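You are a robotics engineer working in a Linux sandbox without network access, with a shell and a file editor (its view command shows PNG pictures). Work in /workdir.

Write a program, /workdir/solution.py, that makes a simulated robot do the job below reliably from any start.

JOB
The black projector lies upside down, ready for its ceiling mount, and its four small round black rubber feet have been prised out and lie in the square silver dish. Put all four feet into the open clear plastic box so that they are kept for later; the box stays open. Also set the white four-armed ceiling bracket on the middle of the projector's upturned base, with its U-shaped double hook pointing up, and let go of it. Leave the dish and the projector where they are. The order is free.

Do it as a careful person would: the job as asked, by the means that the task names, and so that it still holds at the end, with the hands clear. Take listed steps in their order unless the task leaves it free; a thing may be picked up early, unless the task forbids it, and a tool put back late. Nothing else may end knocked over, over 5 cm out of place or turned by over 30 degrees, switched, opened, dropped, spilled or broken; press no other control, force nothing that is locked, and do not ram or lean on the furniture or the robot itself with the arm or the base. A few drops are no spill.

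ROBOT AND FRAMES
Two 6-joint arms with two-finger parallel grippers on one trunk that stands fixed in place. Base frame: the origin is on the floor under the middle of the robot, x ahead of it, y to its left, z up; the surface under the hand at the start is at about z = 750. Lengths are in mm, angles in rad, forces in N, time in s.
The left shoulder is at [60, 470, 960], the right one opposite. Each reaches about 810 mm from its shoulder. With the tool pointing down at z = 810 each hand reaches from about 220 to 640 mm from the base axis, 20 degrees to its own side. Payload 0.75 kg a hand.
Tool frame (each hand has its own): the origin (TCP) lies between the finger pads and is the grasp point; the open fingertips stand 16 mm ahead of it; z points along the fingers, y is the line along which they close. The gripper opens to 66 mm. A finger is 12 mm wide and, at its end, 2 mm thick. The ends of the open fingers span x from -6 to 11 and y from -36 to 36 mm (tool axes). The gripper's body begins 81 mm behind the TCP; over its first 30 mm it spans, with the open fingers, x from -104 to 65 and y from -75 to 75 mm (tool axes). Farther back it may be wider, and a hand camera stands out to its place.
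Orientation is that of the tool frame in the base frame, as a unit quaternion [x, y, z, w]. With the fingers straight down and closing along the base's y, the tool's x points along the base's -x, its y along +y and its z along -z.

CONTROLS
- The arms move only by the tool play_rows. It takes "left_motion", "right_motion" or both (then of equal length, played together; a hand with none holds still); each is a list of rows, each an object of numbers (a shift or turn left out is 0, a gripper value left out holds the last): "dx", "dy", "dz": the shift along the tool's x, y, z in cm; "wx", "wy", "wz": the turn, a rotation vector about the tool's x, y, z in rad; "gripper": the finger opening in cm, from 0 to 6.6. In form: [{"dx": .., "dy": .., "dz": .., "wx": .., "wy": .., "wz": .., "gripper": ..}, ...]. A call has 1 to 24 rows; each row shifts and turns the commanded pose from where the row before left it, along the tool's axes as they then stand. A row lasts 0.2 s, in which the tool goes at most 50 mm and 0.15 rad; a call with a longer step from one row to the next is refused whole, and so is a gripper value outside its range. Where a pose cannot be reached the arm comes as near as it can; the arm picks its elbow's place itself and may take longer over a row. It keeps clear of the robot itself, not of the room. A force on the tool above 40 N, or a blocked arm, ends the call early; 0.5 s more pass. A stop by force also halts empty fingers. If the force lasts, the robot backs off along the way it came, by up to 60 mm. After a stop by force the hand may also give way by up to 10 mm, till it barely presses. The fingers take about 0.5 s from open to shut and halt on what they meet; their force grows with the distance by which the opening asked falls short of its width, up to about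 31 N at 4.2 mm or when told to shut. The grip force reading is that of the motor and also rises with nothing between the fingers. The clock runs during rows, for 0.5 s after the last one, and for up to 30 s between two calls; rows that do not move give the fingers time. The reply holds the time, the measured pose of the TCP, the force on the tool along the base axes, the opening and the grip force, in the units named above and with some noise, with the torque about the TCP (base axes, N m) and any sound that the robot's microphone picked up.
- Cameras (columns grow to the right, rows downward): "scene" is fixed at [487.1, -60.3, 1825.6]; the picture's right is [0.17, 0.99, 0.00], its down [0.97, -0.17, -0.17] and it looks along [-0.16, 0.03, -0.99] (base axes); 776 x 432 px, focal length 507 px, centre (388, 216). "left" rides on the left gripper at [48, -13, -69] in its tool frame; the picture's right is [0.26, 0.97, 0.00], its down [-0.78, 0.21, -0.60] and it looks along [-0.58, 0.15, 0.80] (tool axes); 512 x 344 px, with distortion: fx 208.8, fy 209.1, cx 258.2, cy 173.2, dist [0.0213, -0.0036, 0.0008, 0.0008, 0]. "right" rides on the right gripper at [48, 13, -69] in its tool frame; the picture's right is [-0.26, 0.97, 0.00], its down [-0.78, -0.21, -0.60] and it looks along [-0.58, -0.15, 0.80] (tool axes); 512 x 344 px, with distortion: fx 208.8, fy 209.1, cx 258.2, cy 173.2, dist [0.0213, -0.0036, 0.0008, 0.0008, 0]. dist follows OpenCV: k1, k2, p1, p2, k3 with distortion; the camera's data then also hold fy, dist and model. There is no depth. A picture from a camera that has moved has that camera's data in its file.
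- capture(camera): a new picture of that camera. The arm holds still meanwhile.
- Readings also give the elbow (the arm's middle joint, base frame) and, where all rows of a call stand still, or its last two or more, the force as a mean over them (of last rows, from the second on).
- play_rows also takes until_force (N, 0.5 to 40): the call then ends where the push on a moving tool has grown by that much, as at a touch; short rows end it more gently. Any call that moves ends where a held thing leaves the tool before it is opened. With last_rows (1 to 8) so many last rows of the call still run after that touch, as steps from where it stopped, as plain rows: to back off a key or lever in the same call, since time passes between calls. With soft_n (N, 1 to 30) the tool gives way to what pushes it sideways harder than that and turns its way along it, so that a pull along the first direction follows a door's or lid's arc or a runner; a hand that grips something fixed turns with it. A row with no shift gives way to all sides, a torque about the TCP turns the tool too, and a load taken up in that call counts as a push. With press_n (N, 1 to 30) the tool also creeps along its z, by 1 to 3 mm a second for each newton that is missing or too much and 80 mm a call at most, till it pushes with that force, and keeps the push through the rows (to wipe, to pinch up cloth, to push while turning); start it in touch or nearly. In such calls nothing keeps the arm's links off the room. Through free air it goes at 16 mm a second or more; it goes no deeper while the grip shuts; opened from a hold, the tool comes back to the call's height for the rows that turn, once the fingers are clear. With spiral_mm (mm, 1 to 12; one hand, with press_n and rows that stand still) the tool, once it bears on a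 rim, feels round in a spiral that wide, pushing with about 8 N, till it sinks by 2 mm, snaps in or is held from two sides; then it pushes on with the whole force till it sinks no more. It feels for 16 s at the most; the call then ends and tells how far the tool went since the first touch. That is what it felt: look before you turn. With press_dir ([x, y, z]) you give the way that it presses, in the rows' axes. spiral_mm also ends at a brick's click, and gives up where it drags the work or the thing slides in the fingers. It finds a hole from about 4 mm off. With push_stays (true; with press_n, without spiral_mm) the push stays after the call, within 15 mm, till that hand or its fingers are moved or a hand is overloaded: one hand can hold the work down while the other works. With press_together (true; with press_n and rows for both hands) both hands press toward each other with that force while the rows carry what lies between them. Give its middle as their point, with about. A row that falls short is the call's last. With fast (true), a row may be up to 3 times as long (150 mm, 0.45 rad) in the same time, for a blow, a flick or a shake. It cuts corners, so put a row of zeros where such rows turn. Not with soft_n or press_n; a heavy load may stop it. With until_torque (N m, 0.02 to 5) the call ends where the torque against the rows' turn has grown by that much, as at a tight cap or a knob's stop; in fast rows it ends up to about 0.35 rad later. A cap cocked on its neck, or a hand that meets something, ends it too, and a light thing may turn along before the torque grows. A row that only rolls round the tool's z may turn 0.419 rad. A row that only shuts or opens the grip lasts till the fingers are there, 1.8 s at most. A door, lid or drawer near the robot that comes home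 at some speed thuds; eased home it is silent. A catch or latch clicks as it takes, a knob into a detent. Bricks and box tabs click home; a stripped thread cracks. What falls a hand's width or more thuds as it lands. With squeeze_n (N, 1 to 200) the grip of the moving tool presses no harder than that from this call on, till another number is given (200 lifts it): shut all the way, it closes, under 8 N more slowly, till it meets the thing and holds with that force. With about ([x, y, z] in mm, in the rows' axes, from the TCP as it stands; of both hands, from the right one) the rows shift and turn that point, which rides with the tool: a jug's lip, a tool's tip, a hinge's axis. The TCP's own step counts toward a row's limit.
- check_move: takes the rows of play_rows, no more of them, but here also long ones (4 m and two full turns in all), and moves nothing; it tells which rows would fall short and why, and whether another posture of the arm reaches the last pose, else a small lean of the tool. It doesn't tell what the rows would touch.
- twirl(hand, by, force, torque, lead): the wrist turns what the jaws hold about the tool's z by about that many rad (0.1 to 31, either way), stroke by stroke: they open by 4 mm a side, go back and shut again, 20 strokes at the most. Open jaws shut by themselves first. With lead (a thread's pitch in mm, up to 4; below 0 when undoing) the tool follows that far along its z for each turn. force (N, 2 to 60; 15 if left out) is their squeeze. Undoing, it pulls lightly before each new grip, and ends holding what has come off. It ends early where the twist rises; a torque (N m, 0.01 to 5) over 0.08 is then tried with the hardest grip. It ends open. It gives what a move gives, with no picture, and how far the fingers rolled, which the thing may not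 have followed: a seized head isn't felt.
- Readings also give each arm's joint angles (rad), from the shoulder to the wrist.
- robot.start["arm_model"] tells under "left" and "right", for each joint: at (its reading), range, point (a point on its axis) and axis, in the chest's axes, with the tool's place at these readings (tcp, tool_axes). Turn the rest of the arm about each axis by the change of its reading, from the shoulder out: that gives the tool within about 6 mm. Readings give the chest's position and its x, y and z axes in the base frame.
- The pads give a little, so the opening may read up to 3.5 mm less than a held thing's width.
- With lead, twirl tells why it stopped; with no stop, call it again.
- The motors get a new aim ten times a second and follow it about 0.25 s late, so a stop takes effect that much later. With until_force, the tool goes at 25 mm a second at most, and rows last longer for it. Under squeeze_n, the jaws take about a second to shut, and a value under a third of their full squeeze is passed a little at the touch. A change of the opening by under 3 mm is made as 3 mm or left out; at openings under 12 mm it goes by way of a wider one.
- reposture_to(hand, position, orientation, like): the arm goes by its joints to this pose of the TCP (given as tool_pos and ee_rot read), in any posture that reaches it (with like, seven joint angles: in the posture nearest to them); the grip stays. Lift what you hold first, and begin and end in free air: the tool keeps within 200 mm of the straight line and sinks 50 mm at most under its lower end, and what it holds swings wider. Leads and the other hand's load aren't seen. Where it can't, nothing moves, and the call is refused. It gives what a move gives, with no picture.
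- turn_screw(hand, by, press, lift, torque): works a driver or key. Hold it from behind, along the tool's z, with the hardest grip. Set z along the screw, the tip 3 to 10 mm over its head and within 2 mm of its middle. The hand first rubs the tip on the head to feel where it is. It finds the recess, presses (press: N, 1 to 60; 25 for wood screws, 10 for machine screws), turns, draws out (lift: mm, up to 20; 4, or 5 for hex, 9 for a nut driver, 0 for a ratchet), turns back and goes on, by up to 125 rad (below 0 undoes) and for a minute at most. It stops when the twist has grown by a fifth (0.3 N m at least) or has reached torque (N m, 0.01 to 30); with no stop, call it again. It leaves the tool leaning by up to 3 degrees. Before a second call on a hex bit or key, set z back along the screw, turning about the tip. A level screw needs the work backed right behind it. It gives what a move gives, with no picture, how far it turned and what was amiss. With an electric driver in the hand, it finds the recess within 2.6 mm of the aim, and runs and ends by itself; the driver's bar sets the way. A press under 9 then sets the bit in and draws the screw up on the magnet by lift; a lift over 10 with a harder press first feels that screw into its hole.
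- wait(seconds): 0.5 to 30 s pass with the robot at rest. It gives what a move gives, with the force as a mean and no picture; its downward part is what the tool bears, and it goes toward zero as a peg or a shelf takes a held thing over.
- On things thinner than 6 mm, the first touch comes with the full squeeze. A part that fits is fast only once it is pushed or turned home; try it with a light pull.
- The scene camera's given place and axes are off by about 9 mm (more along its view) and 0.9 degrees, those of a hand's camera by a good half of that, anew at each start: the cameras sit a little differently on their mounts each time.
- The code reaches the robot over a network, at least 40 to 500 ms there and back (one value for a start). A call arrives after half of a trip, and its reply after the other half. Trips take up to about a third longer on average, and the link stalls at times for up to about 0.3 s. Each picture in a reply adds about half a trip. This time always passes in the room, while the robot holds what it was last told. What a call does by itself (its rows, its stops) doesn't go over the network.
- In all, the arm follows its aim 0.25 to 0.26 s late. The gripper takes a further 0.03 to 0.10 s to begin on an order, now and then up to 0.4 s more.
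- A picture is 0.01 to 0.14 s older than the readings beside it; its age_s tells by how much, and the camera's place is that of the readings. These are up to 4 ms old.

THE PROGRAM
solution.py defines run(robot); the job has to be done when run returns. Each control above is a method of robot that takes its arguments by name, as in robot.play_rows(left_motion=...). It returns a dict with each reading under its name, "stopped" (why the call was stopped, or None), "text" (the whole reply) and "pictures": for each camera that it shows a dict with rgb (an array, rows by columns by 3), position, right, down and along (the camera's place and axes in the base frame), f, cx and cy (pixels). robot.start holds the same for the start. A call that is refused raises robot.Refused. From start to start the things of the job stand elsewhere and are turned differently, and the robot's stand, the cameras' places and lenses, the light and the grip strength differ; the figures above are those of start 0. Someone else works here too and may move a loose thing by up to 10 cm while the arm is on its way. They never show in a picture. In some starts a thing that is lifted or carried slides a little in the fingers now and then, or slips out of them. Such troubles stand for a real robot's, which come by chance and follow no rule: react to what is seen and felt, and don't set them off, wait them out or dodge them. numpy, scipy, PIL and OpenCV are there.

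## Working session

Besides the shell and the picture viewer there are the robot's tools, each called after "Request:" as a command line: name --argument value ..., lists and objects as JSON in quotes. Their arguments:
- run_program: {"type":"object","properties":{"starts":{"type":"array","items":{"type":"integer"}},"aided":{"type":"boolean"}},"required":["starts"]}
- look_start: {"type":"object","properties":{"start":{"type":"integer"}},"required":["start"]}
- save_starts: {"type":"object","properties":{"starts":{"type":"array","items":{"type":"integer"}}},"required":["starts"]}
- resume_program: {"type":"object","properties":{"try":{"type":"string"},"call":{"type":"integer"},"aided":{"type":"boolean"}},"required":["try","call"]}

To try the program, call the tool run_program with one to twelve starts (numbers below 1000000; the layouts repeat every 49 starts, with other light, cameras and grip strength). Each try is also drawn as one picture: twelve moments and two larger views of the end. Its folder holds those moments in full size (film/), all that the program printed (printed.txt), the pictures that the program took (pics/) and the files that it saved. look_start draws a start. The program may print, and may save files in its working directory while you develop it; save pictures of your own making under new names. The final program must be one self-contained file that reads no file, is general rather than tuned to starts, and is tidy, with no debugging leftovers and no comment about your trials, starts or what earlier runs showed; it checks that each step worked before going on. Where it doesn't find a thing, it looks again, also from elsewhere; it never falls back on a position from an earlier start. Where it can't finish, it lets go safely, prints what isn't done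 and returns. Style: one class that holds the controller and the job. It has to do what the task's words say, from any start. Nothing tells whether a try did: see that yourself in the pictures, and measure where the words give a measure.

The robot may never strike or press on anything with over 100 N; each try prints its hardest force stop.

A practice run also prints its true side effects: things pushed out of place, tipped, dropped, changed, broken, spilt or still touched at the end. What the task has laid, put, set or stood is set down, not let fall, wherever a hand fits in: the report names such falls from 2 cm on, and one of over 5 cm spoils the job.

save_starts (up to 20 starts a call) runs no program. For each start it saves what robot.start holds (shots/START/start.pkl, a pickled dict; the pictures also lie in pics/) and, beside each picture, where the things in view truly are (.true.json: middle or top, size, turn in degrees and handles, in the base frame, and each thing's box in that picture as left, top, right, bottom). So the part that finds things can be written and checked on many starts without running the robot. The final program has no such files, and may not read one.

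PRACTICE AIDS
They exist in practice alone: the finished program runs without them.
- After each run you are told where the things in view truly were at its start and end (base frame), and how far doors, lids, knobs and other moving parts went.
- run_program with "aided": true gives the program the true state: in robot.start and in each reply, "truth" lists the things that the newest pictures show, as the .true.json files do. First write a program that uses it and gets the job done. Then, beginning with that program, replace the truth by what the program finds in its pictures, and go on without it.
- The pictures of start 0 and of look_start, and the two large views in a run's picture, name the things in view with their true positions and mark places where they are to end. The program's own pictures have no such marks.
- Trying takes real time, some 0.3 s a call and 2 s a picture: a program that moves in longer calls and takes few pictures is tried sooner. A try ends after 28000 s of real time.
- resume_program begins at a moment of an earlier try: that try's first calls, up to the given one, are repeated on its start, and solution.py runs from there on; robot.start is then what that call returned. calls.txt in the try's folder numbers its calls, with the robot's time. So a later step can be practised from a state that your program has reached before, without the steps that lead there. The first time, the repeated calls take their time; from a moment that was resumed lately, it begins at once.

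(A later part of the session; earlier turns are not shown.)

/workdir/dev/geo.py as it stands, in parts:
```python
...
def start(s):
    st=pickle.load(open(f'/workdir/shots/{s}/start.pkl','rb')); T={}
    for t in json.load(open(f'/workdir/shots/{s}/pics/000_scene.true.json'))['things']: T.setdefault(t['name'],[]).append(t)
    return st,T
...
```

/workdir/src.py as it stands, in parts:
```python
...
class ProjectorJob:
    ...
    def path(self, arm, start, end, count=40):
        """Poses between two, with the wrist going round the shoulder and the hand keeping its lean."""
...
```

```bash
cd /workdir && sed -n 430,900p src.py; cat dev/build.sh; cat dev/suffix.py; ls runs dev
```

```text
    # ------------------------------------------------------------------ finding things

    @staticmethod
    def outline(length, width, radius, pose, wall=0.0, spacing=5.0):
        """Edge points of a rounded rectangle: place, outward normal and the depth of the wall below."""
        angles = np.linspace(0, np.pi / 2, 12) + np.pi / 2 * np.arange(4)[:, None]
        corners = np.array([[1, 1], [-1, 1], [-1, -1], [1, -1]]) * [length / 2 - radius, width / 2 - radius]
        normals = np.stack([np.cos(angles), np.sin(angles)], -1)
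        ring = np.concatenate([corners[:, None] + radius * normals, normals], -1).reshape(-1, 4)
        ring = np.vstack([ring, ring[:1]])
        along = np.r_[0, np.cumsum(np.linalg.norm(np.diff(ring[:, :2], axis=0), axis=1))]
        stops = np.linspace(0, along[-1], int(along[-1] / spacing), endpoint=False)
        x, y, nx, ny = (np.interp(stops, along, column) for column in ring.T)
        return np.c_[apply(pose, np.c_[x, y, 0 * x]), np.c_[nx, ny, 0 * x] @ pose[:3, :3].T, wall + 0 * x]

    def build_models(self):
        """For each thing its edges, their height, its symmetry and how much being less red than the table counts."""
        disc, arms = self.outline(142, 142, 71, frame((0, 0, 26)), 2), []
        for root, hole in zip(ARM_ROOTS, ARM_HOLES):
            way = unit(hole - root)
            end = level((*hole, 0), np.degrees(np.arctan2(way[1], way[0])))
            pad = self.outline(63, 21, 10.5, end @ frame((-20, 0, 2)), 2, 4)
            bar = self.outline(120, 21, 1, end @ frame((-60, 0, 22)), 1)
            arms += [pad[(pad[:, :2] - hole) @ way > -16],
                     bar[((bar[:, :2] - hole) @ way < -30) & (np.hypot(*bar[:, :2].T) > 76)]]
            disc = disc[np.linalg.norm(disc[:, :2] - root - 12 * way, axis=1) > 17]
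        stickers = [self.outline(*size, frame((x, y, SEAT[2])), spacing=2.5) for x, y, *size in STICKERS]
        body = self.outline(304, 276, 30, frame((4, 2, 86)), 55, 10)
        body = body[(body[:, 1] > -120) | (np.abs(body[:, 0] - 82) > 55)]
        table = {"dish": (self.outline(90, 90, 13, frame((0, 0, 11.5)), spacing=4), 11.5, 90, 150),
                 "box": (self.outline(162, 90, 24, frame((0, 0, 60))), 60, 180, 100),
                 "bracket": (np.vstack([disc] + arms), 24, 360, 0),
                 "projector": (np.vstack([body] + stickers), SEAT[2], 360, 150)}
        return {name: SimpleNamespace(edges=edges, top=top, period=period, grey=grey)
                for name, (edges, top, period, grey) in table.items()}

    @staticmethod
    def silhouette(view, model, pose):
        """The model's edge points as this camera sees them: a wall that faces it shows its lower edge."""
        points, normals = model.edges[:, :3].copy(), model.edges[:, 3:6]
        eye = apply(np.linalg.inv(pose), view.pose[:3, 3])
        points[:, 2] -= model.edges[:, 6] * (((eye - points) * normals).sum(1) > 0)
        return points, normals

    def search(self, view, image, model, guess, reach, swing):
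        """The level pose near the guess at which the model's edges agree best with those of the image."""
        step, centre = 3.0, guess[:3, 3] + [0, 0, model.top]
        size, span = int(1.3 * np.hypot(*model.edges[:, :2].T).max() / step), int(reach / step)
        flat, seen = self.overhead(view, image, self.ground(centre, size + span, step))
        slope = np.stack(np.gradient(cv2.GaussianBlur(flat, (0, 0), 1.2)), -1)
        slope *= (cv2.erode(np.uint8(seen), np.ones((3, 3))) / np.sqrt((slope ** 2).sum(-1) + 25))[..., None]
        best, turns = (-np.inf, guess), int(min(swing, model.period / 2) / 5)
        for yaw in yaw_of(guess) + 5 * np.arange(-turns, turns + 1):
            pose = level(guess[:3, 3], yaw)
            points, normals = self.silhouette(view, model, pose)
            cells = np.round((self.cast(view, apply(pose, points), centre[2]) - centre)[:, :2] / step).astype(int)
            template = np.zeros((2 * size + 1, 2 * size + 1, 2), np.float32)
            np.add.at(template, tuple(np.clip(cells + size, 0, 2 * size).T), -normals @ pose[:2, :3].T)
            _, score, _, (j, i) = cv2.minMaxLoc(cv2.matchTemplate(slope, template, cv2.TM_CCORR))
            if score > best[0]:
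                best = (score, frame((step * (i - span), step * (j - span), 0)) @ pose)
        return best[1]

    def sensitivity(self, view, pose):
        """How each of the filter's errors would seem to move a thing at this pose in this picture."""
        effect, error = np.zeros((6, len(self.doubt))), self.errors[view.index]
        for k, nudge in enumerate(1e-4 * np.eye(6)):
            seems = view.pose @ np.linalg.inv(self.camera_pose(view, error + nudge)) @ pose
            effect[:, 6 * view.index + k] = change(pose, seems) * 1e4
        return effect

    def match(self, view, name, guess, reach, swing=180):
        """Searches for a thing round a guess and fits its outline."""
        model = self.models[name]
        view.pose = self.camera_pose(view, self.errors[view.index])
        image = view.pale - model.grey * view.redness
        pose = self.search(view, image, model, guess, reach, swing)
        effect = self.sensitivity(view, pose)
        spread = effect @ self.doubt @ effect.T + np.diag([10, 10, 1.5, 0.01, 0.01, 0.1]) ** 2
        points, normals = self.silhouette(view, model, pose)
        return self.fit_edges(view, image, points, np.cross([0, 0, 1], normals), pose, spread, 0.4 if view.arm else 0.2)

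    def learn(self, view, name, fit, height):
        """Takes a sighting into the filter. A thing that is not where it was has been moved, and starts afresh."""
        slot = self.errors.size + 3 * list(BLOCKS).index(name) + np.arange(3)
        noise = fit.noise + np.diag([0.7, 0.7, 1.0, 0.01, 0.01, 0.005]) ** 2 * (1 if view.arm else 4)
        fresh = level((*fit.pose[:2, 3], height), yaw_of(fit.pose))
        for before, drift in [(self.things.get(name), 1.5), (fresh, 100)][name not in self.things:]:
            self.doubt[slot, slot] += np.square([drift, drift, drift / 100])
            effect = self.sensitivity(view, before)
            effect[np.ix_([0, 1, 5], slot)] = before[:3, :3].T
            surprise, spread = change(before, fit.pose), effect @ self.doubt @ effect.T + noise
            oddness = surprise @ np.linalg.solve(spread, surprise)
            if oddness < 20:
                break
        gain = self.doubt @ effect.T @ np.linalg.inv(spread)
        step = gain @ surprise
        self.doubt -= gain @ spread @ gain.T
        self.errors += step[:self.errors.size].reshape(self.errors.shape)
        self.things[name] = before
        for other, (x, y, turn) in zip(BLOCKS, step[self.errors.size:].reshape(-1, 3)):
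            if other in self.things:
                self.things[other] = frame((x, y, 0)) @ self.things[other] @ frame(turn=(0, 0, turn))
        view.pose = self.camera_pose(view, self.errors[view.index])
        if view.arm:
            joints = 6 * view.index + np.arange(6)
            self.doubt[joints, joints] += np.square([0.001, 0.001, 0.002, 0.003, 0.003, 0.003])

    def observe(self, view, name):
        """Looks for a thing in a picture, first where it was, and notes where it is; tells whether it was seen."""
        guesses = [(self.things[name], reach) for reach in (20, 140)] if name in self.things else []
        if not view.arm:
            guesses.append((frame((450, 0, TABLE)), 560))
            if name == "bracket" and "projector" in self.things:
                guesses.append((self.things["projector"] @ frame(SEAT), 120))
        best = None
        for guess, reach in guesses:
            fit = self.match(view, name, guess, reach, 10 if reach < 50 else 180)
            if fit.matched > max(0.25, 0.6 * fit.seen) and (best is None or fit.matched > best[0].matched + 0.05):
                best = fit, guess[2, 3]
                if fit.matched > max(0.4, 0.8 * fit.seen):
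                    break
        if best:
            self.learn(view, name, *best)
        return best is not None

    def survey(self):
        """Clears the view and finds the things with the scene camera; gives the names of those it saw."""
        for arm in self.arms:
            self.park(arm)
        self.scene = self.look()
        return [name for name in ("projector", "dish", "box", "bracket") if self.observe(self.scene, name)]

    def look_at(self, arm, point, sight, yaw, opening=None):
        """A picture with `point` at the place `sight` of the tool frame and the hand turned near to yaw, or None."""
        for other in self.arms:
            if other is not arm:
                self.park(other)
        turns, leans = combinations(np.arange(-180, 180, 15), np.arange(0, 41, 5))
        poses = self.hand_pose(point, yaw + turns, leans, self.heading(arm, point), sight)
        cost = np.abs(turns) / 60 + leans / 20
        pose = self.best_pose(arm, poses, cost, opening or self.opening(arm), self.things)
        return self.look(arm) if pose is not None and self.travel(arm, pose, opening) else None

    def inspect(self, arm, name, sight, yaw=None, opening=None):
        """Finds a thing with a hand's camera, if need be from other sides; gives the picture that shows it, or None."""
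        for turn in (0, 40, -40):
            point = self.things[name][:3, 3] + [0, 0, self.models[name].top]
            view = self.look_at(arm, point, sight, turn + (self.heading(arm, point) if yaw is None else yaw), opening)
            if view and arm.mount_share > 0 and self.observe(view, name):
                return view
            if turn or not self.observe(self.look(), name):
                self.survey()
        return None

    def feet_in(self, view, centre, reach):
        """The places of the small round black spots that a picture shows round a point."""
        step = 0.5 if view.arm else 1.0
        ground = self.ground((*centre[:2], TABLE + 5), int(reach / step), step)
        light, seen = self.overhead(view, view.light, ground)
        disc = cv2.getStructuringElement(cv2.MORPH_ELLIPSE, (int(20 / step) + 1,) * 2)
        shade = light / (cv2.morphologyEx(light, cv2.MORPH_CLOSE, disc) + 1)
        feet = []
        for limit in (0.62, 0.5, 0.4):
            count, labels, boxes, middles = cv2.connectedComponentsWithStats(np.uint8((shade < limit) & seen))
            for k in range(1, count):
                left, top, wide, high, area = boxes[k]
                if not 35 < area * step ** 2 < 190:
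                    continue
                spot = np.argwhere(labels[top:top + high, left:left + wide] == k) + [top, left]
                short, long = 4 * step * np.sqrt(np.abs(np.linalg.eigvalsh(np.cov(spot.T))))
                place = ground[tuple(spot.T)].mean(0)
                round_ = short > 5.5 and long < 17 and area * step ** 2 > 0.92 * np.pi * short * long / 4
                black = self.sample(view.redness, self.project(view, place[None]))[0] < (0.2 if view.arm else 0.4)
                floor = TABLE + max([0] + [FLOORS[name] for name in FLOORS if self.within(name, place)])
                place = self.cast(view, place, floor + 2.5) - [0, 0, 2.5]
                if round_ and black and all(np.linalg.norm(place - foot) > 7 for foot in feet):
                    feet.append(place)
        return [foot for foot in feet if not self.within("projector", foot) and not self.within("bracket", foot)]

    # ------------------------------------------------------------------ the feet

    def nearest_arm(self, *points):
        return min(self.arms, key=lambda arm: max(np.linalg.norm(point - arm.shoulder) for point in points))

    def in_box(self, foot):
        return self.outside("box", BLOCKS["box"][0], foot) < -10

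    def foot_grasp(self, arm, foot, others):
        """A pose with the fingertips on both sides of a foot, clear of the dish's wall and of other feet."""
        heading = self.heading(arm, foot)
        turns, leans = combinations(np.arange(-120, 121, 10), np.arange(0, 36, 2.5))
        poses = self.hand_pose(foot, heading + turns, leans, heading)
        tips = apply(poses, [TIP + (x, y, 0) for x in (-5, 0, 5) for y in (-NARROW / 2 - 2, NARROW / 2 + 2)])
        room = np.abs(self.outside("dish", BLOCKS["dish"][0], tips) + 4) - 6
        for other in others:
            room = np.minimum(room, np.linalg.norm(tips - other, axis=-1) - 5)
        cost = np.clip(3 - room.min(1), 0, 10) / 3 + np.ptp(tips[..., 2], axis=1) / 4 + np.abs(turns) / 200
        return self.best_pose(arm, poses, cost, NARROW, ("box", "bracket", "projector"))

    def pick_foot(self, arm, foot):
        """Comes down over a foot till a close look finds it under the fingers, then grips it."""
        others = []
        for _ in range(3):
            grasp = self.foot_grasp(arm, foot, others)
            if grasp is None or not self.travel(arm, raised(grasp, 22), NARROW):
                return False
            self.settle(arm, raised(grasp, 22), 3.0)
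            view = self.look(arm)
            if self.within("dish", foot):
                self.observe(view, "dish")
            feet = [seen for seen in self.feet_in(view, foot, 110) if not self.in_box(seen)]
            if not feet:
                return False
            aimed = foot
            foot, *others = sorted(feet, key=lambda seen: np.linalg.norm(seen - aimed))
            if np.linalg.norm(foot - aimed) < 8:
                break
        else:
            return False
        grasp = frame(foot - aimed) @ grasp
        if self.settle(arm, raised(grasp, 9), 1.2) and self.touch_down(arm, grasp, 6):
            self.grip(arm, 0)
        return self.lift(arm, 30) and self.holds_foot(arm)

    def holds_foot(self, arm):
        return 1.5 < self.opening(arm) < 13

    def box_yaw(self, arm):
        """The hand's yaw at which its fingers open along the box."""
        heading = self.heading(arm, self.things["box"][:3, 3])
        return heading + wrap(yaw_of(self.things["box"]) + 90 - heading, 180)

    def put_foot(self, arm):
        """Sets the held foot down on the floor of the box."""
        for _ in range(4):
            if not self.inspect(arm, "box", (-10, 0, 50), self.box_yaw(arm)) or not self.holds_foot(arm):
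                return False
            spot = apply(self.things["box"], (*BOX_SPOTS[self.feet_in_box % FEET], FLOORS["box"]))
            leans = np.arange(0, 13.0)
            poses = self.hand_pose(spot, self.box_yaw(arm), leans, self.heading(arm, spot))
            goal = self.best_pose(arm, poses, leans / 4, NARROW, ("bracket", "projector"))
            if goal is None:
                return False
            if np.linalg.norm((goal - self.tool(arm))[:2, 3]) > 45:
                continue
            if (self.settle(arm, raised(goal, 72), 3.0) and self.move(arm, raised(goal, 12), speed=15.0, free=False)
                    and self.miss(arm, raised(goal, 12)) < 8 and self.touch_down(arm, goal, 10)):
                held = self.holds_foot(arm)
                self.grip(arm, NARROW - 4)
                self.move(arm, raised(goal, 85), speed=20.0)
                return held
            self.move(arm, raised(goal, 85), speed=20.0)
        return False

    def count_feet(self, arm):
        """Counts the feet in the box, from more sides if some seem to be missing."""
        counts = []
        for turn in (0, 50, -50):
            view = self.inspect(arm, "box", (0, 0, 70), self.box_yaw(arm) + turn, WIDE)
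            if view:
                counts.append(sum(self.in_box(foot) for foot in self.feet_in(view, self.things["box"][:3, 3], 90)))
                self.feet_in_box = max(counts)
                if self.feet_in_box >= FEET:
                    break

    def next_foot(self):
        """A foot that is not yet in the box and can be gripped: from the dish, or else from the table round about."""
        dish, box = (self.things[name][:3, 3] for name in ("dish", "box"))
        arm = self.nearest_arm(dish, box)

        def loose(view, centre, reach):
            feet = [foot for foot in (self.feet_in(view, centre, reach) if view else []) if not self.in_box(foot)]
            feet = [foot for foot in feet if self.foot_grasp(self.nearest_arm(foot, box), foot, []) is not None]
            return sorted(feet, key=lambda foot: np.linalg.norm(foot - centre))

        if self.feet_in_box < FEET:
            for foot in loose(self.inspect(arm, "dish", (-10, 0, 100), opening=WIDE), self.things["dish"][:3, 3], 60):
                return foot
        self.count_feet(arm)
        if self.feet_in_box >= FEET:
            return None
        self.survey()
        middle = (dish + box) / 2
        round_about = apply(level(middle, np.arange(0, 360, 60)), [(170, 0, 0)])[:, 0]
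        for place in [*loose(self.scene, middle, 350)[:5], dish, middle, box, *round_about]:
            view = self.look_at(arm, place, (-20, 0, 130), self.heading(arm, place) - 30, WIDE)
            for foot in loose(view, place, 130):
                return foot
        return None

    def stow_feet(self):
        for _ in range(3 * FEET):
            foot = self.next_foot()
            if foot is None:
                return
            arm = self.nearest_arm(foot, self.things["box"][:3, 3])
            if self.pick_foot(arm, foot):
                taken_at = raised(self.tool(arm), -30)
                if self.put_foot(arm):
                    self.feet_in_box += 1
                elif self.holds_foot(arm):
                    self.travel(arm, raised(taken_at, 15))
                    self.touch_down(arm, taken_at, 10)
                    self.grip(arm, NARROW)

    # ------------------------------------------------------------------ the bracket

    def resting_places(self):
        """Poses on the table at which the bracket can be set down between the arms, and the risk of each."""
        step, half, centre = 4.0, 125, np.array([450, 0, TABLE])
        ground = self.ground(centre, half, step)
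        redness, seen = self.overhead(self.scene, self.scene.redness, ground)
        wood = np.median(redness[seen & (redness > 0.25)])
        free = np.uint8(seen & (redness > 0.55 * wood) & (redness < 1.45 * wood))
        edges = self.models["bracket"].edges[:, :3]
        for point, radius in [((0, 0, 26), 80), ((0, 0, 70), 40)] + [(edge, 16) for edge in edges]:
            x, y, _ = (self.cast(self.scene, apply(self.things["bracket"], point), TABLE) - centre) / step + half
            cv2.circle(free, (round(y), round(x)), int(radius / step), 1, -1)
        free[self.outside("dish", BLOCKS["dish"][0], ground) < 14] = 1
        room = step * cv2.distanceTransform(cv2.medianBlur(free, 3), cv2.DIST_L2, 5)

        x, y, yaw = combinations(np.arange(240, 660, 12), np.arange(-240, 241, 12), np.arange(0, 180, 6))
        places = level(np.stack([x, y, 0 * x + TABLE], 1), yaw)
        risk = np.zeros(len(places))
        edges = np.vstack([edges, edges * [-1, -1, 1]])
        for part, over_dish in ((edges[edges[:, 2] < 10][::3], np.inf), (edges[edges[:, 2] > 10][::5], 1.0)):
            points = apply(places, part)
            near = np.minimum(self.sample(room, (points - centre)[..., 1::-1] / step + half),
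                              self.gap(points, ("box", "projector")) - 4)
            near_dish = self.outside("dish", BLOCKS["dish"][0], points)
            risk = risk + 2 * self.shortfall((near.min(1) - 6) / 20)
            risk = risk + np.minimum(self.shortfall((near_dish.min(1) - 5) / 15), over_dish)
            places, risk = places[np.isfinite(risk)], risk[np.isfinite(risk)]
        return places, risk

    def plan_carry(self):
        """The first leg of the cheapest way to the projector, which may pass the bracket on by way of the table.

        Gives the arm, the hand's pose in the bracket's frame and the bracket's pose at the leg's end, or None.
        """
        askew = np.array([0, -4, 4, -8, 8])
        rests, risk = self.resting_places()
        places = np.vstack([[self.things["bracket"]], self.things["projector"] @ level(SEAT, askew), rests])
        risk = np.r_[np.inf, np.abs(askew) / 4, risk]
        leans = np.arange(0, 56, 5)
        ways = [(arm, self.hand_pose(HOOK_GRIP, HOOK_YAW + np.array([0, 180]), lean, grip=TIP - [0, 0, 10]))
                for arm in self.arms for lean in leans]
        cost = np.empty((len(ways), 2, len(places)))
        for (arm, holds), both in zip(ways, cost):
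            for hold, row in zip(holds, both):
                poses = places @ hold
                row[:] = self.strain(arm, poses)
                able = np.isfinite(row)
                row[able] += 2 * self.crowding(poses[able], WIDE, ("box", "projector"))
        effort, either = np.tile(2 + (leans / 45) ** 4 + leans / 100, len(self.arms)), cost.min(1)
        remaining = np.where(np.arange(len(places)) <= len(askew), 0, np.inf)
        for _ in range(3):
            ending = either + risk + remaining
            onward = effort + ending.min(1)
            remaining = np.minimum(remaining, (either + onward[:, None]).min(0))
        way = (either[:, 0] + onward).argmin()
        if not np.isfinite(either[way, 0] + onward[way]):
            return None
        (arm, holds), end = ways[way], ending[way].argmin()
        taken, left = (holds[cost[way, :, place].argmin()] for place in (0, end))
        return arm, taken, places[end] @ left @ np.linalg.inv(taken)

    def holds_bracket(self, arm):
        return 30 < self.opening(arm) < 46

    def take_bracket(self, arm, hold):
        """Grips the bracket across both plates of its hook, if it is still where the plan had it."""
        planned = self.things["bracket"]
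        if not self.inspect(arm, "bracket", (-60, 0, 150), yaw_of(planned @ hold @ DOWN), WIDE):
            return False
        grasp = self.things["bracket"] @ hold
        if (np.linalg.norm(change(planned, self.things["bracket"]) * [1, 1, 1, 0, 0, 200]) > 40
                or self.best_pose(arm, grasp[None], 0, WIDE, ("box", "projector")) is None):
            return False
        if not (self.travel(arm, raised(grasp, 50)) and self.settle(arm, raised(grasp, 50), 3.0)):
            return False
        fit = self.match(self.look(), "bracket", self.things["bracket"], 120, 45)
        if fit.matched > 0.3 and np.linalg.norm(change(self.things["bracket"], fit.pose)[:2]) > 12:
            return False
        if self.move(arm, grasp, speed=15.0, free=False) and self.miss(arm, grasp) < 8 and self.settle(arm, grasp, 2.0):
            self.grip(arm, 0)
            if self.holds_bracket(arm):
                return True
        self.let_go(arm)
        return False

    def let_go(self, arm):
        self.grip(arm, WIDE)
        self.lift(arm, 60)

    def carry_bracket(self, arm, goal):
        """Carries the held bracket over what stands between, lines it up under the scene camera and sets it down."""
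        start = self.tool(arm)
        hold = np.linalg.inv(self.things["bracket"]) @ start
        swept = apply(self.path(arm, start, goal @ hold) @ np.linalg.inv(hold), self.models["bracket"].edges[::3, :3])
        height = self.tallest_near(swept, 25, ("box", "projector")) + 25
        up, over = raised(start, height - self.things["bracket"][2, 3]), raised(goal @ hold, height - goal[2, 3])
        going = (self.move(arm, raised(start, 15), speed=10.0) and self.move(arm, up, speed=20.0)
                 and self.settle(arm, up, 4.0) and self.move(arm, over, speed=20.0) and self.settle(arm, over, 4.0)
                 and self.settle(arm, raised(goal @ hold, 20), 2.5))
        self.things["bracket"] = self.tool(arm) @ np.linalg.inv(hold)
        if going and self.holds_bracket(arm):
            fit = self.match(self.look(), "bracket", self.things["bracket"], 30, 15)
            if fit.matched > 0.25:
                seen = level((*fit.pose[:2, 3], self.things["bracket"][2, 3]), yaw_of(fit.pose))
                hold = np.linalg.inv(seen) @ self.tool(arm)
            if self.settle(arm, raised(goal @ hold, 10), 2.0):
                self.touch_down(arm, goal @ hold, 15)
        there = self.tool(arm) @ np.linalg.inv(hold)
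        self.things["bracket"] = level((*there[:2, 3], goal[2, 3]), yaw_of(there))
        slot = self.errors.size + 3 * list(BLOCKS).index("bracket") + np.arange(3)
        self.doubt[slot, slot] += [1e4, 1e4, 1]
        self.let_go(arm)

    def bracket_seated(self):
        off = change(self.things["projector"] @ frame(SEAT), self.things["bracket"])
        return np.linalg.norm(off[:3]) < 9 and abs(wrap(np.degrees(off[5]), 180)) < 11

    def mount_bracket(self):
        """Moves the bracket leg by leg till the scene camera shows it seated; tells whether it does."""
        for _ in range(10):
            if "bracket" not in self.survey():
                continue
            if self.bracket_seated():
                return True
            plan = self.plan_carry()
            if plan is None:
                return False
            arm, hold, goal = plan
            if self.take_bracket(arm, hold):
                self.carry_bracket(arm, goal)
        return False

    # ------------------------------------------------------------------ the job

    def run(self):
        self.survey()
        self.stow_feet()
        seated = self.mount_bracket()
        if self.feet_in_box < FEET:
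            self.stow_feet()
        for arm in self.arms:
            self.park(arm)
        if self.feet_in_box < FEET:
            print(f"Not done: only {self.feet_in_box} of {FEET} rubber feet were seen in the box.")
        if not seated:
            print("Not done: the bracket is not on the middle of the projector.")


def run(robot):
    ProjectorJob(robot).run()
#!/bin/sh
# dev build: src.py + recorder (+ optional hook file)
cd /workdir && cat src.py dev/suffix.py $1 > solution.py && python3 -c "import ast;ast.parse(open('solution.py').read())"


# ---------------------------------------------------------------- development recorder
import pickle as _pk, time as _time, traceback as _tb
class _Rec:
    def __init__(s, r): s.r=r; s.start=r.start; s.Refused=r.Refused; s.log=[('start',{},s._pack(r.start))]
    def _pack(s,o):
        o=dict(o); o['pictures']={c:dict(p,rgb=cv2.imencode('.png',np.asarray(p['rgb'],np.uint8))[1]) for c,p in (o.get('pictures') or {}).items()}; return o
    def __getattr__(s,n):
        def f(**k):
            o=getattr(s.r,n)(**k); s.log.append((n,k,s._pack(o))); return o
        return f
def _fmt(v):
    if isinstance(v,np.ndarray) and v.shape==(4,4):
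        d=v@DOWN if v[2,2]<0 else v
        return '<%.1f %.1f %.1f y%.1f t%.1f>'%(*v[:3,3],yaw_of(d),np.degrees(np.arccos(min(1,d[2,2]))))
    if isinstance(v,np.ndarray): return str(np.round(v,1).tolist()) if v.size<8 else 'arr%s'%(v.shape,)
    if isinstance(v,SimpleNamespace):
        return v.name[0].upper() if hasattr(v,'name') else 'fit(%s %.2f/%.2f)'%(_fmt(v.pose),v.matched,v.seen) if hasattr(v,'matched') else 'view'+'RLS'[v.index]
    if isinstance(v,(list,tuple)): return '('+', '.join(map(_fmt,v))+')'
    if isinstance(v,float): return '%.1f'%v
    return str(v)
def _trace(job,rec,out):
    depth=[0]
    def wrapm(n):
        f=getattr(job,n)
        def g(*a,**k):
            i=len(out); out.append('%s unfinished'%n); depth[0]+=1; c=len(rec.log)
            try: r=f(*a,**k)
            finally: depth[0]-=1
            x=''
            if n=='move':
                e=job.tool(a[0]); x=' err %s rot %.1f lag %s g %.1f'%(_fmt(apply(e,TIP)-apply(a[-1],TIP)),np.degrees(np.linalg.norm(change(e,a[-1])[3:])),np.round(a[0].lag*1000).astype(int).tolist(),job.opening(a[0])); a=(a[0],a[-1]); k={}
                if not r: x+=' STOP %s %s'%(job.reading['stopped'],[q for q in job.reading if 'reach' in q])
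            if n=='learn': x=' now %s errs %s'%(_fmt(job.things[a[1]]),_fmt(job.errors[a[0].index]*(57.3 if a[0].arm else np.array([1,1,1,57.3,57.3,57.3])))); a=a[:2]
            out[i]='%3d %s%s%s -> %s%s'%(c,' '*depth[0],n,_fmt(a+tuple(k.values())),_fmt(r),x); return r
        setattr(job,n,g)
    for n in 'move settle touch_down grip match learn survey inspect feet_in pick_foot put_foot count_feet next_foot plan_carry take_bracket carry_bracket bracket_seated set_down resync'.split():
        if hasattr(job,n): wrapm(n)
def run(robot):
    rec=_Rec(robot); job=ProjectorJob(rec); out=[]; _trace(job,rec,out); t=_time.process_time()
    try: _hook(job); job.run()
    except Exception: out.append(_tb.format_exc()); print(out[-1][-600:])
    finally:
        open('trace.txt','w').write('\n'.join(out)+'\n'); _pk.dump(rec.log,open('rec.pkl','wb'))
        print('calls',len(rec.log),'cpu',round(_time.process_time()-t),'feet',job.feet_in_box)
def _hook(job): pass
dev:
base.py
build.sh
fingfit.py
geo.py
mont.py
rec.py
see.py
suffix.py
t_bundle.py
t_fric.py
t_hand.py
t_off.py
t_plan.py
t_scene.py
tab.py

runs:
003_start11
004_start0
005_start0
005_start3
006_start0
007_start1
007_start10
007_start25
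007_start27
007_start3
007_start9
008_start1
008_start9
009_start9
010_start1
010_start4
```

```bash
cd /workdir && ls runs/008_start1 runs/008_start1/film runs/010_start1 && cat dev/rec.py dev/t_plan.py dev/t_fric.py dev/geo.py dev/mont.py
```

```text
runs/008_start1:
calls.txt
film
film.png
pics
printed.txt
rec.pkl
solution.py
trace.txt

runs/008_start1/film:
00_0s.png
01_23s.png
02_48s.png
03_71s.png
04_93s.png
05_117s.png
06_149s.png
07_167s.png
08_197s.png
09_234s.png
10_243s.png
11_253s.png

runs/010_start1:
calls.txt
film
film.png
pics
printed.txt
rec.pkl
solution.py
trace.txt
import sys; sys.path.insert(0,'/workdir')
import pickle,cv2,numpy as np,glob
np.set_printoptions(precision=1,suppress=True,linewidth=200)
def load(run):
    L=pickle.load(open(glob.glob(f'/workdir/runs/{run}/rec.pkl')[0],'rb'))
    return L
def unpack(o):
    o=dict(o); o['pictures']={c:dict(p,rgb=cv2.imdecode(p['rgb'],1)) for c,p in o['pictures'].items()}; return o
class Replay:
    class Refused(Exception): pass
    def __init__(s,L): s.L=L; s.i=0; s.start=unpack(L[0][2])
    def __getattr__(s,n):
        def f(**k):
            s.i+=1; assert s.L[s.i][0]==n,(s.i,n,s.L[s.i][0]); return unpack(s.L[s.i][2])
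        return f
import sys,time; sys.path.insert(0,'/workdir/dev'); sys.path.insert(0,'/workdir')
import geo,pickle
from solution import *
from solution import _fmt
class Fake:
    def __init__(s,st): s.start=st; s.next=st
    def capture(s,camera): return s.next
N={'dish':'screw dish','box':'food box','bracket':'ceiling bracket','projector':'projector'}
for s in (1,3,9,10,25,27):
    st,T=geo.start(s); L=pickle.load(open(f'/workdir/runs/007_start{s}/log.pkl','rb')); R=Fake(st); J=ProjectorJob(R); R.next=L[0][2]
    e=[]
    for tag,h,r,l in L[1:]:
        a=J.arms[h=='left']; J.reading=l; P=J.forward(a,J.joints(a)); e.append(np.r_[P[:3,3]-l[h+'_tool_pos'],1000*np.abs(J.inverse(a,P)-J.joints(a)).max()])
    for a in J.arms: a.parked=True
    t=time.time(); print(s,np.abs(e).max(0),J.survey(),[_fmt(v) for v in J.things.values()],round(time.time()-t,1))
    t=time.time(); print('  ',_fmt(J.plan_carry()),round(time.time()-t,1),_fmt(J.feet_in(J.scene,J.things['dish'][:3,3],350)))
    for tag,h,r,l in [L[1]]+L[5:]:
        if tag not in('dish','box','br','fing'): continue
        a=J.arms[h=='left']; J.reading=l; R.next=r; v=J.look(a); n={'br':'bracket'}.get(tag,tag)
        if tag=='fing': continue
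        f=J.match(v,n,J.things[n],40,10); ok=J.observe(v,n)
        if s in(1,9): print('    ',h[0],tag,ok,round(a.mount_share,2),'%.2f/%.2f'%(f.matched,f.seen),_fmt(J.things[n][:2,3]-T[N[n]][0]['centre'][:2]),_fmt(J.things['projector'][:2,3]-T['projector'][0]['centre'][:2]),_fmt([x[:2]-J.things['dish'][:2,3] for x in J.feet_in(v,J.things[n][:3,3],130)]))
import sys,re; sys.path.insert(0,'/workdir/dev')
from rec import *; from mont import mont
from src import *
D=[]
for run in sys.argv[1:]:
    L=load(run); R=Replay(L); J=ProjectorJob(R)
    for a in J.arms:
        m=L[0][2]['arm_model'][a.name]; J.reading=L[0][2]
        C=frame(np.add(m['tcp'],[0,0,960])); C[:3,:3]=Rotation.from_matrix(np.array(m['tool_axes']).T).as_matrix()
        pts=np.array(m['point']); 
        if run==sys.argv[1]: print(a.name,a.shoulder,np.linalg.norm(pts[3]-pts[1]).round(2),np.linalg.norm(pts[5]-pts[3]).round(2),np.linalg.norm(m['tcp']-pts[5]).round(2),change(C,J.forward(a,a.command))*[1,1,1,1e3,1e3,1e3],C[:3,3],change(frame(C[:3,3])@DOWN,C)*1e3)
        q0=J.joints(a)
        for i,(f,k,o) in enumerate(L):
            if f=='reposture_to' and k['hand']==a.name:
                C=frame(k['position']); C[:3,:3]=Rotation.from_quat(k['orientation']).as_matrix(); J.reading=o; q0=J.joints(a)
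            if f!='play_rows': continue
            J.reading=o; rows=k.get(a.name+'_motion')
            if not rows: continue
            pre=None
            for r in rows:
                C=C@frame([10*r.get(x,0) for x in('dx','dy','dz')],[r.get(x,0) for x in('wx','wy','wz')])
                if r=={'dx':0.}: pre=C
            q=J.joints(a)
            if any('reach' in x for x in o): break
            if o['stopped']: C=J.forward(a,q)
            elif pre is not None and len(rows)>2:
                g=o[a.name+'_grip_width']; D.append((a.index,q,q-q0,J.inverse(a,pre)-q,30<g<46,J.forward(a,q)[:3,3]-a.shoulder,J.inverse(a,C)-q))
            q0=q
pickle.dump(D,open('/tmp/fric.pkl','wb'))
ims=[]
for j in range(6):
    im=np.full((400,600,3),255,np.uint8)
    for y in range(-60,61,10): cv2.line(im,(0,200-3*y),(600,200-3*y),(150,)*3 if y==0 else (225,)*3,1); cv2.putText(im,str(y),(0,203-3*y),0,.35,(0,0,0))
    for h,q,dq,lag,ld,p,_ in D:
        if p[2]<-183: continue
        cv2.circle(im,(int(np.hypot(*p[:2])*1.1-180),int(200-3000*lag[j])),5 if ld else 2,(0,0,255) if dq[j]>.01 else (255,0,0) if dq[j]<-.01 else (0,160,0),1 if h else -1)
    ims.append(im)
mont(ims,'/tmp/m.png',3,1,list(range(6)))
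import numpy as np, cv2, pickle
from scipy.spatial.transform import Rotation as Rot
from scipy.optimize import least_squares
np.set_printoptions(precision=2,suppress=True,linewidth=170)
def cam(p):
    R=np.array([p['right'],p['down'],p['along']]).T; u,_,v=np.linalg.svd(R)
    return np.array(p['position'],float),u@v
def K(p): return np.array([[p['f'],0,p['cx']],[0,p.get('fy',p['f']),p['cy']],[0,0,1.]])
def proj(p,X,c=None):
    t,R=c or cam(p); Y=(np.asarray(X,float).reshape(-1,3)-t)@R
    x,y=Y[:,0]/Y[:,2],Y[:,1]/Y[:,2]
    k1,k2,p1,p2,k3=p.get('dist',np.zeros(5)); r=np.minimum(x*x+y*y,4); g=1+k1*r+k2*r*r
    uv=np.c_[(x*g+2*p1*x*y+p2*(r+2*x*x))*p['f']+p['cx'],(y*g+p1*(r+2*y*y)+2*p2*x*y)*p.get('fy',p['f'])+p['cy']]
    uv[Y[:,2]<1]=-1000
    return uv
def rays(p,uv,c=None):
    t,R=c or cam(p); n=cv2.undistortPoints(np.asarray(uv,float).reshape(-1,1,2),K(p),np.array(p.get('dist',np.zeros(5)),float)).reshape(-1,2)
    return np.c_[n,np.ones(len(n))]@R.T
def onplane(p,uv,z,c=None):
    t,R=c or cam(p); d=rays(p,uv,c); return t+d*((z-t[2])/d[:,2:3])
def ortho(p,cen,half,res,z,c=None):
    g=np.arange(-half,half+1e-6,res); X,Y=np.meshgrid(cen[0]+g,cen[1]+g,indexing='ij')
    uv=proj(p,np.c_[X.ravel(),Y.ravel(),np.full(X.size,z)],c).astype(np.float32).reshape(X.shape+(2,))
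    return cv2.remap(p['rgb'],uv[...,0],uv[...,1],cv2.INTER_CUBIC)
def pert(c,x): return c[0]+x[:3],Rot.from_rotvec(x[3:6]).as_matrix()@c[1]
def pnp(p,X,uv):
    c=cam(p); r=least_squares(lambda x:(proj(p,X,pert(c,x))-uv).ravel(),np.zeros(6)); return pert(c,r.x),r
def toolerr(p,c,tcp):
    t0,R0=cam(p); D=c[1]@R0.T
    return D@(np.array(tcp)-t0)+c[0]-tcp,np.degrees(Rot.from_matrix(D).as_rotvec())
def save(n,i): cv2.imwrite(n,i[...,::-1] if i.ndim==3 else i)
def fk(m,q):
    R=np.eye(3); t=np.zeros(3); ax=[];pt=[]
    for j in (0,1,3,4,5,6):
        a=np.array(m['axis'][j]); a=a/np.linalg.norm(a); p=np.array(m['point'][j])
        ax.append(R@a); pt.append(R@p+t)
        D=Rot.from_rotvec(a*(q[j]-m['at'][j])).as_matrix(); t=t+R@(p-D@p); R=R@D
    P=R@np.array(m['tcp'])+t; ax=np.array(ax)
    return P+[0,0,960],R@np.array(m['tool_axes']).T,np.vstack([np.cross(ax,P-np.array(pt)).T,ax.T])
import json,os
def start(s):
    st=pickle.load(open(f'/workdir/shots/{s}/start.pkl','rb')); T={}
    for t in json.load(open(f'/workdir/shots/{s}/pics/000_scene.true.json'))['things']: T.setdefault(t['name'],[]).append(t)
    return st,T
def rrect(a,b,r,z,n=12):
    P=[]
    for k,(sx,sy) in enumerate([(1,1),(-1,1),(-1,-1),(1,-1)]):
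        an=np.linspace(0,np.pi/2,n)+k*np.pi/2
        P.append(np.c_[sx*(a/2-r)+r*np.cos(an),sy*(b/2-r)+r*np.sin(an),np.full(n,z)])
    return np.vstack(P)
def rz(d): return Rot.from_euler('z',d,degrees=True).as_matrix()
def truecam(p,T):
    it=[]
    for n,v in T.items():
        t=v[0]
        if 'box' not in t: continue
        c=np.array(t['centre'])*[1,1,0]
        if n=='screw dish': X=rrect(90,90,13,761)@rz(t['yaw']).T
        elif n=='ceiling bracket': X=rrect(141,141,70.5,775)
        elif n=='tilt foot': X=np.vstack([rrect(18,18,9,866),rrect(18,18,9,860)])
        elif 'pivot' in n: X=rrect(13,13,6.5,777)
        elif n=='food box': X=np.vstack([rrect(162,90,24,809),rrect(140,68,20,751)])@rz(t['yaw']).T
        else: continue
        it.append((X+c,np.array(t['box'])))
    c0=cam(p)
    def f(x):
        o=[x[:3]/8,x[3:]/0.01]
        for X,b in it:
            uv=proj(p,X,pert(c0,x)); o.append((np.r_[uv.min(0),uv.max(0)]-b)/0.7)
        return np.concatenate(o)
    r=least_squares(f,np.zeros(6),loss='soft_l1',x_scale=[8,8,8,.01,.01,.01])
    return pert(c0,r.x),r
import sys,cv2,numpy as np
def mont(files,out,cols=2,scale=1.0,labels=None):
    ims=[cv2.imread(f) if isinstance(f,str) else f.copy() for f in files]
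    h=max(i.shape[0] for i in ims); w=max(i.shape[1] for i in ims)
    rows=(len(ims)+cols-1)//cols
    M=np.zeros((rows*h,cols*w,3),np.uint8)
    for k,i in enumerate(ims):
        if labels is not None: cv2.putText(i,str(labels[k]),(4,16),0,0.55,(0,255,255),1)
        M[k//cols*h:k//cols*h+i.shape[0],k%cols*w:k%cols*w+i.shape[1]]=i
    if scale!=1: M=cv2.resize(M,None,fx=scale,fy=scale,interpolation=cv2.INTER_CUBIC if scale>1 else cv2.INTER_AREA)
    cv2.imwrite(out,M)
if __name__=='__main__':
    mont(sys.argv[4:],sys.argv[1],int(sys.argv[2]),float(sys.argv[3]),[f[-28:] for f in sys.argv[4:]])
```

View /workdir/start0/pics/000_scene.png

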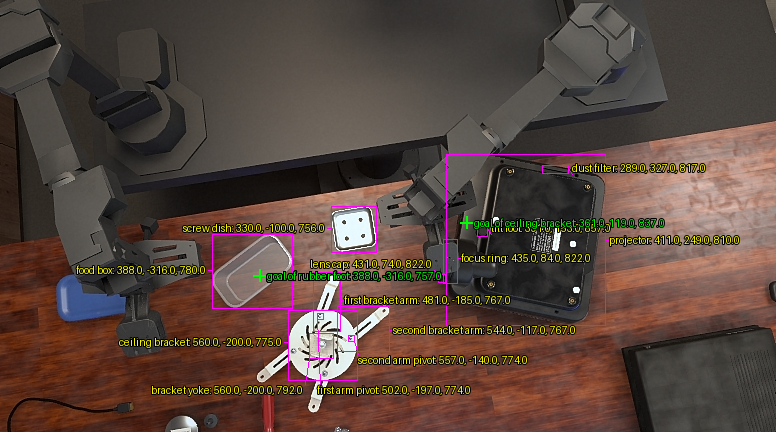

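```bash
cd /workdir && export OMP_NUM_THREADS=1 && python3 - <<'E'
import sys; sys.path.insert(0,'dev')
import geo,numpy as np
st,T=geo.start(1)
for n,v in T.items(): print(n,{k:v[0][k] for k in v[0] if k not in('name','box')})
for s in range(35):
    st,T=geo.start(s)
    print(s,*['%s(%d,%d,%d)'%(n[:4],*T[n][0]['centre'][:2],T[n][0]['yaw']) for n in('screw dish','food box','ceiling bracket','projector') if n in T])
E
grep -n "dish\|touch_down\|grip" runs/008_start1/trace.txt | grep -v match | cut -c1-130 | head -50
```

```text
rubber foot {'centre': [312.0, -32.0, 756.0], 'size': [10.0, 10.0, 5.0], 'yaw': -90.0, 'tilt': 0, 'foot_top_z': [754.0, 759.0]}
food box {'centre': [325.0, -286.0, 780.0], 'size': [162.0, 90.0, 61.0], 'yaw': 138.0, 'tilt': 0, 'foot_top_z': [750.0, 811.0]}
ceiling bracket {'centre': [560.0, -150.0, 775.0], 'size': [141.0, 141.0, 3.0], 'yaw': -90.0, 'tilt': 0, 'foot_top_z': [774.0, 776.0]}
projector {'centre': [414.0, 295.0, 810.0], 'size': [320.0, 281.0, 120.0], 'yaw': -9.0, 'tilt': 0, 'foot_top_z': [750.0, 870.0]}
screw dish {'centre': [330.0, -50.0, 756.0], 'size': [90.0, 90.0, 12.0], 'yaw': -90.0, 'tilt': 0, 'foot_top_z': [750.0, 762.0]}
tilt foot {'centre': [414.0, 198.0, 857.0], 'size': [18.0, 18.0, 18.0], 'yaw': -9.0, 'tilt': 0, 'foot_top_z': [848.0, 866.0]}
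first bracket arm {'centre': [481.0, -135.0, 767.0], 'handles': [[462.0, -125.0, 770.0]], 'moves': 'slides', 'axis': [-0.88, 0.48, 0.0], 'now': 0.0, 'shut_open': [-46.0, 24.0]}
first arm pivot {'centre': [502.0, -147.0, 774.0], 'handles': [[462.0, -125.0, 770.0]], 'moves': 'turns', 'axis': [0.0, 0.0, 1.0], 'pivot': [502.0, -147.0, 750.0], 'now': 0.0, 'shut_open': [-60.0, 40.0]}
lens cap {'centre': [469.0, 128.0, 822.0], 'size': [90.0, 90.0, 8.0], 'yaw': -9.0, 'tilt': 90, 'foot_top_z': [777.0, 867.0]}
bracket yoke {'centre': [560.0, -150.0, 792.0], 'handles': [[560.0, -150.0, 811.0]], 'moves': 'turns', 'axis': [0.0, 0.0, 1.0], 'pivot': [560.0, -150.0, 776.0], 'now': 0.0, 'shut_open': [0.0, 360.0]}
focus ring {'centre': [470.0, 138.0, 822.0], 'handles': [[471.0, 139.0, 822.0]], 'moves': 'turns', 'axis': [-0.16, -0.99, 0.0], 'pivot': [472.0, 145.0, 822.0], 'now': 20.0, 'shut_open': [0.0, 120.0]}
fourth arm pivot {'centre': [563.0, -211.0, 774.0], 'handles': [[586.0, -252.0, 770.0]], 'moves': 'turns', 'axis': [0.0, 0.0, 1.0], 'pivot': [563.0, -211.0, 750.0], 'now': -0.0, 'shut_open': [-60.0, 40.0]}
fourth bracket arm {'centre': [576.0, -233.0, 767.0], 'handles': [[586.0, -252.0, 770.0]], 'moves': 'slides', 'axis': [0.49, -0.87, 0.0], 'now': 0.0, 'shut_open': [-48.0, 22.0]}
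0 scre(330,-100,-90) food(388,-316,119) ceil(560,-200,-90) proj(411,249,-21)
1 scre(330,-50,-90) food(325,-286,138) ceil(560,-150,-90) proj(414,295,-9)
2 scre(330,-50,-90) food(346,-342,-49) ceil(560,-150,-90) proj(407,294,-52)
3 scre(330,0,-90) food(358,-150,170) ceil(560,-100,-90) proj(400,356,-56)
4 scre(330,0,-90) food(307,-223,163) ceil(560,-100,-90) proj(340,236,-90)
5 scre(330,-100,-90) food(359,-262,-53) ceil(560,-200,-90) proj(395,276,-73)
6 scre(330,-50,-90) food(301,-346,-108) ceil(560,-150,-90) proj(419,410,-49)
7 scre(330,-100,-90) food(363,-330,-28) ceil(560,-200,-90) proj(512,182,-37)
8 scre(330,-50,-90) food(329,-345,132) ceil(560,-150,-90) proj(409,244,-87)
9 scre(280,-50,-90) food(258,-309,-111) ceil(510,-150,-90) proj(409,294,-81)
10 scre(330,0,-90) food(345,-316,52) ceil(560,-100,-90) proj(392,343,-37)
11 scre(380,-50,-90) food(405,-279,-141) ceil(610,-150,-90) proj(485,276,-62)
12 scre(330,-50,-90) food(389,-231,65) ceil(560,-150,-90) proj(480,218,-115)
13 scre(380,-50,-90) food(442,-295,179) ceil(610,-150,-90) proj(474,257,-7)
14 scre(380,-50,-90) food(393,-367,111) ceil(610,-150,-90) proj(472,264,-47)
15 scre(330,0,-90) food(369,-156,129) ceil(560,-100,-90) proj(446,361,-61)
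16 scre(330,-50,-90) food(342,-258,25) ceil(560,-150,-90) proj(423,371,-50)
17 scre(330,-50,-90) food(360,-176,5) ceil(560,-150,-90) proj(438,233,-49)
18 scre(330,0,-90) food(431,-279,-179) ceil(560,-100,-90) proj(451,248,-103)
19 scre(330,0,-90) food(382,-177,66) ceil(560,-100,-90) proj(386,277,-88)
20 scre(330,-50,-90) food(365,-328,-69) ceil(560,-150,-90) proj(421,249,-32)
21 scre(330,0,-90) food(398,-246,-4) ceil(560,-100,-90) proj(377,256,-101)
22 scre(280,-100,-90) food(282,-366,-86) ceil(510,-200,-90) proj(450,243,-91)
23 scre(330,-50,-90) food(317,-318,-16) ceil(560,-150,-90) proj(417,328,-61)
24 scre(380,-50,-90) food(382,-281,-32) ceil(610,-150,-90) proj(517,271,-93)
25 scre(330,-50,-90) food(335,-207,83) ceil(560,-150,-90) proj(365,468,1)
26 scre(330,0,-90) food(388,-229,118) ceil(560,-100,-90) proj(362,425,2)
27 scre(330,0,-90) food(353,-169,-114) ceil(560,-100,-90) proj(438,276,-78)
28 scre(330,0,-90) food(312,-230,168) ceil(560,-100,-90) proj(507,298,-110)
29 scre(330,-50,-90) food(289,-365,-85) ceil(560,-150,-90) proj(470,236,-115)
30 scre(330,0,-90) food(356,-303,-23) ceil(560,-100,-90) proj(414,406,-46)
31 scre(380,-100,-90) food(368,-416,-166) ceil(610,-200,-90) proj(574,207,-104)
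32 scre(330,0,-90) food(356,-250,-69) ceil(560,-100,-90) proj(415,433,-40)
33 scre(280,-50,-90) food(303,-249,163) ceil(510,-150,-90) proj(390,310,-20)
34 scre(280,-100,-90) food(317,-277,61) ceil(510,-200,-90) proj(346,334,3)
1:  1 survey() -> (projector, dish, box, bracket)
7:  4  learn(viewS, dish) -> None now <332.8 -55.5 750.0 y-0.6 t0.0> errs [0.0, -0.3, -6.9, -0.2, -0.1, 0.0]
13:  4  inspect(R, dish, (-10, 0, 100), 66.0) -> viewR
16:  6   learn(viewR, dish) -> None now <327.8 -48.1 750.0 y-0.6 t0.0> errs [-0.2, -0.1, 0.0, 0.6, 0.3, -0.0]
22:  8  learn(viewR, dish) -> None now <327.0 -48.8 750.0 y-0.5 t0.0> errs [-0.2, -0.1, 0.0, 0.7, 0.3, -0.3]
31: 13  inspect(R, dish, (-10, 0, 100), 66.0) -> viewR
34: 15   learn(viewR, dish) -> None now <327.3 -48.8 750.0 y-0.4 t0.0> errs [-0.2, -0.1, 0.0, 0.7, 0.4, -0.4]
40: 17  learn(viewR, dish) -> None now <326.8 -49.3 750.0 y-0.5 t0.0> errs [-0.2, -0.1, 0.0, 0.7, 0.4, -0.4]
44: 18  touch_down(R, <347.2 -28.1 770.3 y57.0 t0.0>, 6) -> True
47: 20  grip(R, 0) -> 8.9
57: 26  touch_down(R, <341.2 -288.3 769.3 y47.3 t0.0>, 10) -> True
60: 28  grip(R, 18.0) -> 17.9
63: 30  inspect(R, dish, (-10, 0, 100), 66.0) -> viewR
66: 32   learn(viewR, dish) -> None now <326.1 -48.3 750.0 y0.4 t0.0> errs [-0.3, -0.0, -0.1, 0.3, 0.5, 0.1]
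72: 34  learn(viewR, dish) -> None now <325.1 -47.7 750.0 y0.3 t0.0> errs [-0.3, -0.0, -0.1, 0.4, 0.5, 0.1]
76: 35  touch_down(R, <345.1 -62.6 770.3 y54.9 t0.0>, 6) -> True
80: 38  grip(R, 0) -> 8.8
90: 44  touch_down(R, <310.4 -278.6 769.3 y47.1 t0.0>, 10) -> True
93: 46  grip(R, 18.0) -> 17.8
96: 48  inspect(R, dish, (-10, 0, 100), 66.0) -> viewR
99: 50   learn(viewR, dish) -> None now <326.0 -47.5 750.0 y0.7 t0.0> errs [-0.3, 0.0, -0.2, 0.6, 0.7, 0.1]
105: 52  learn(viewR, dish) -> None now <326.2 -47.6 750.0 y0.9 t0.0> errs [-0.3, 0.1, -0.2, 0.6, 0.7, 0.1]
110: 54  learn(viewR, dish) -> None now <326.3 -47.5 750.0 y0.9 t0.0> errs [-0.3, 0.1, -0.2, 0.6, 0.7, 0.0]
115: 56  touch_down(R, <310.5 -62.6 770.3 y48.5 t0.0>, 6) -> True
119: 59  grip(R, 0) -> 8.8
136: 68  touch_down(R, <332.9 -299.3 769.3 y47.4 t0.0>, 10) -> True
139: 70  grip(R, 18.0) -> 17.8
142: 72  inspect(R, dish, (-10, 0, 100), 66.0) -> viewR
145: 74   learn(viewR, dish) -> None now <326.1 -44.9 750.0 y-0.4 t0.0> errs [-0.4, 0.1, -0.3, 0.3, 1.1, -0.3]
152: 77  learn(viewR, dish) -> None now <325.4 -45.0 750.0 y-0.4 t0.0> errs [-0.4, 0.1, -0.3, 0.3, 1.0, -0.4]
156: 78  touch_down(R, <336.5 -34.1 770.3 y57.6 t0.0>, 6) -> True
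160: 81  grip(R, 0) -> 8.8
171: 88  touch_down(R, <319.4 -268.5 769.3 y47.4 t0.0>, 10) -> True
174: 90  grip(R, 18.0) -> 17.9
183: 94 survey() -> (projector, dish, box, bracket)
188: 96  learn(viewS, dish) -> None now <322.6 -39.7 750.0 y-0.5 t0.0> errs [0.0, -1.1, -2.5, -0.0, -0.4, 0.0]
205:101  grip(R, 0) -> 37.6
218:109  touch_down(R, <322.4 -36.9 812.1 y21.3 t15.1>, 15) -> True
222:112  grip(R, 66.0) -> 65.6
248:123  grip(L, 0) -> 37.7
257:130  grip(L, 66.0) -> 65.6
311:140 survey() -> (projector, dish, box)
318:142  learn(viewS, dish) -> None now <300.7 -269.3 750.0 y-44.2 t0.0> errs [0.7, -4.7, -1.1, -0.2, -0.4, 0.1]
325:142 survey() -> (projector, dish, box)
332:144  learn(viewS, dish) -> None now <300.9 -269.0 750.0 y-43.9 t0.0> errs [0.6, -5.1, -1.0, -0.2, -0.4, 0.1]
339:144 survey() -> (projector, dish, box)
346:146  learn(viewS, dish) -> None now <300.6 -269.5 750.0 y-43.9 t0.0> errs [0.5, -5.4, -0.9, -0.2, -0.4, 0.1]
353:146 survey() -> (projector, dish, box)
360:148  learn(viewS, dish) -> None now <300.7 -269.3 750.0 y-43.6 t0.0> errs [0.4, -5.6, -0.9, -0.2, -0.4, 0.1]
```

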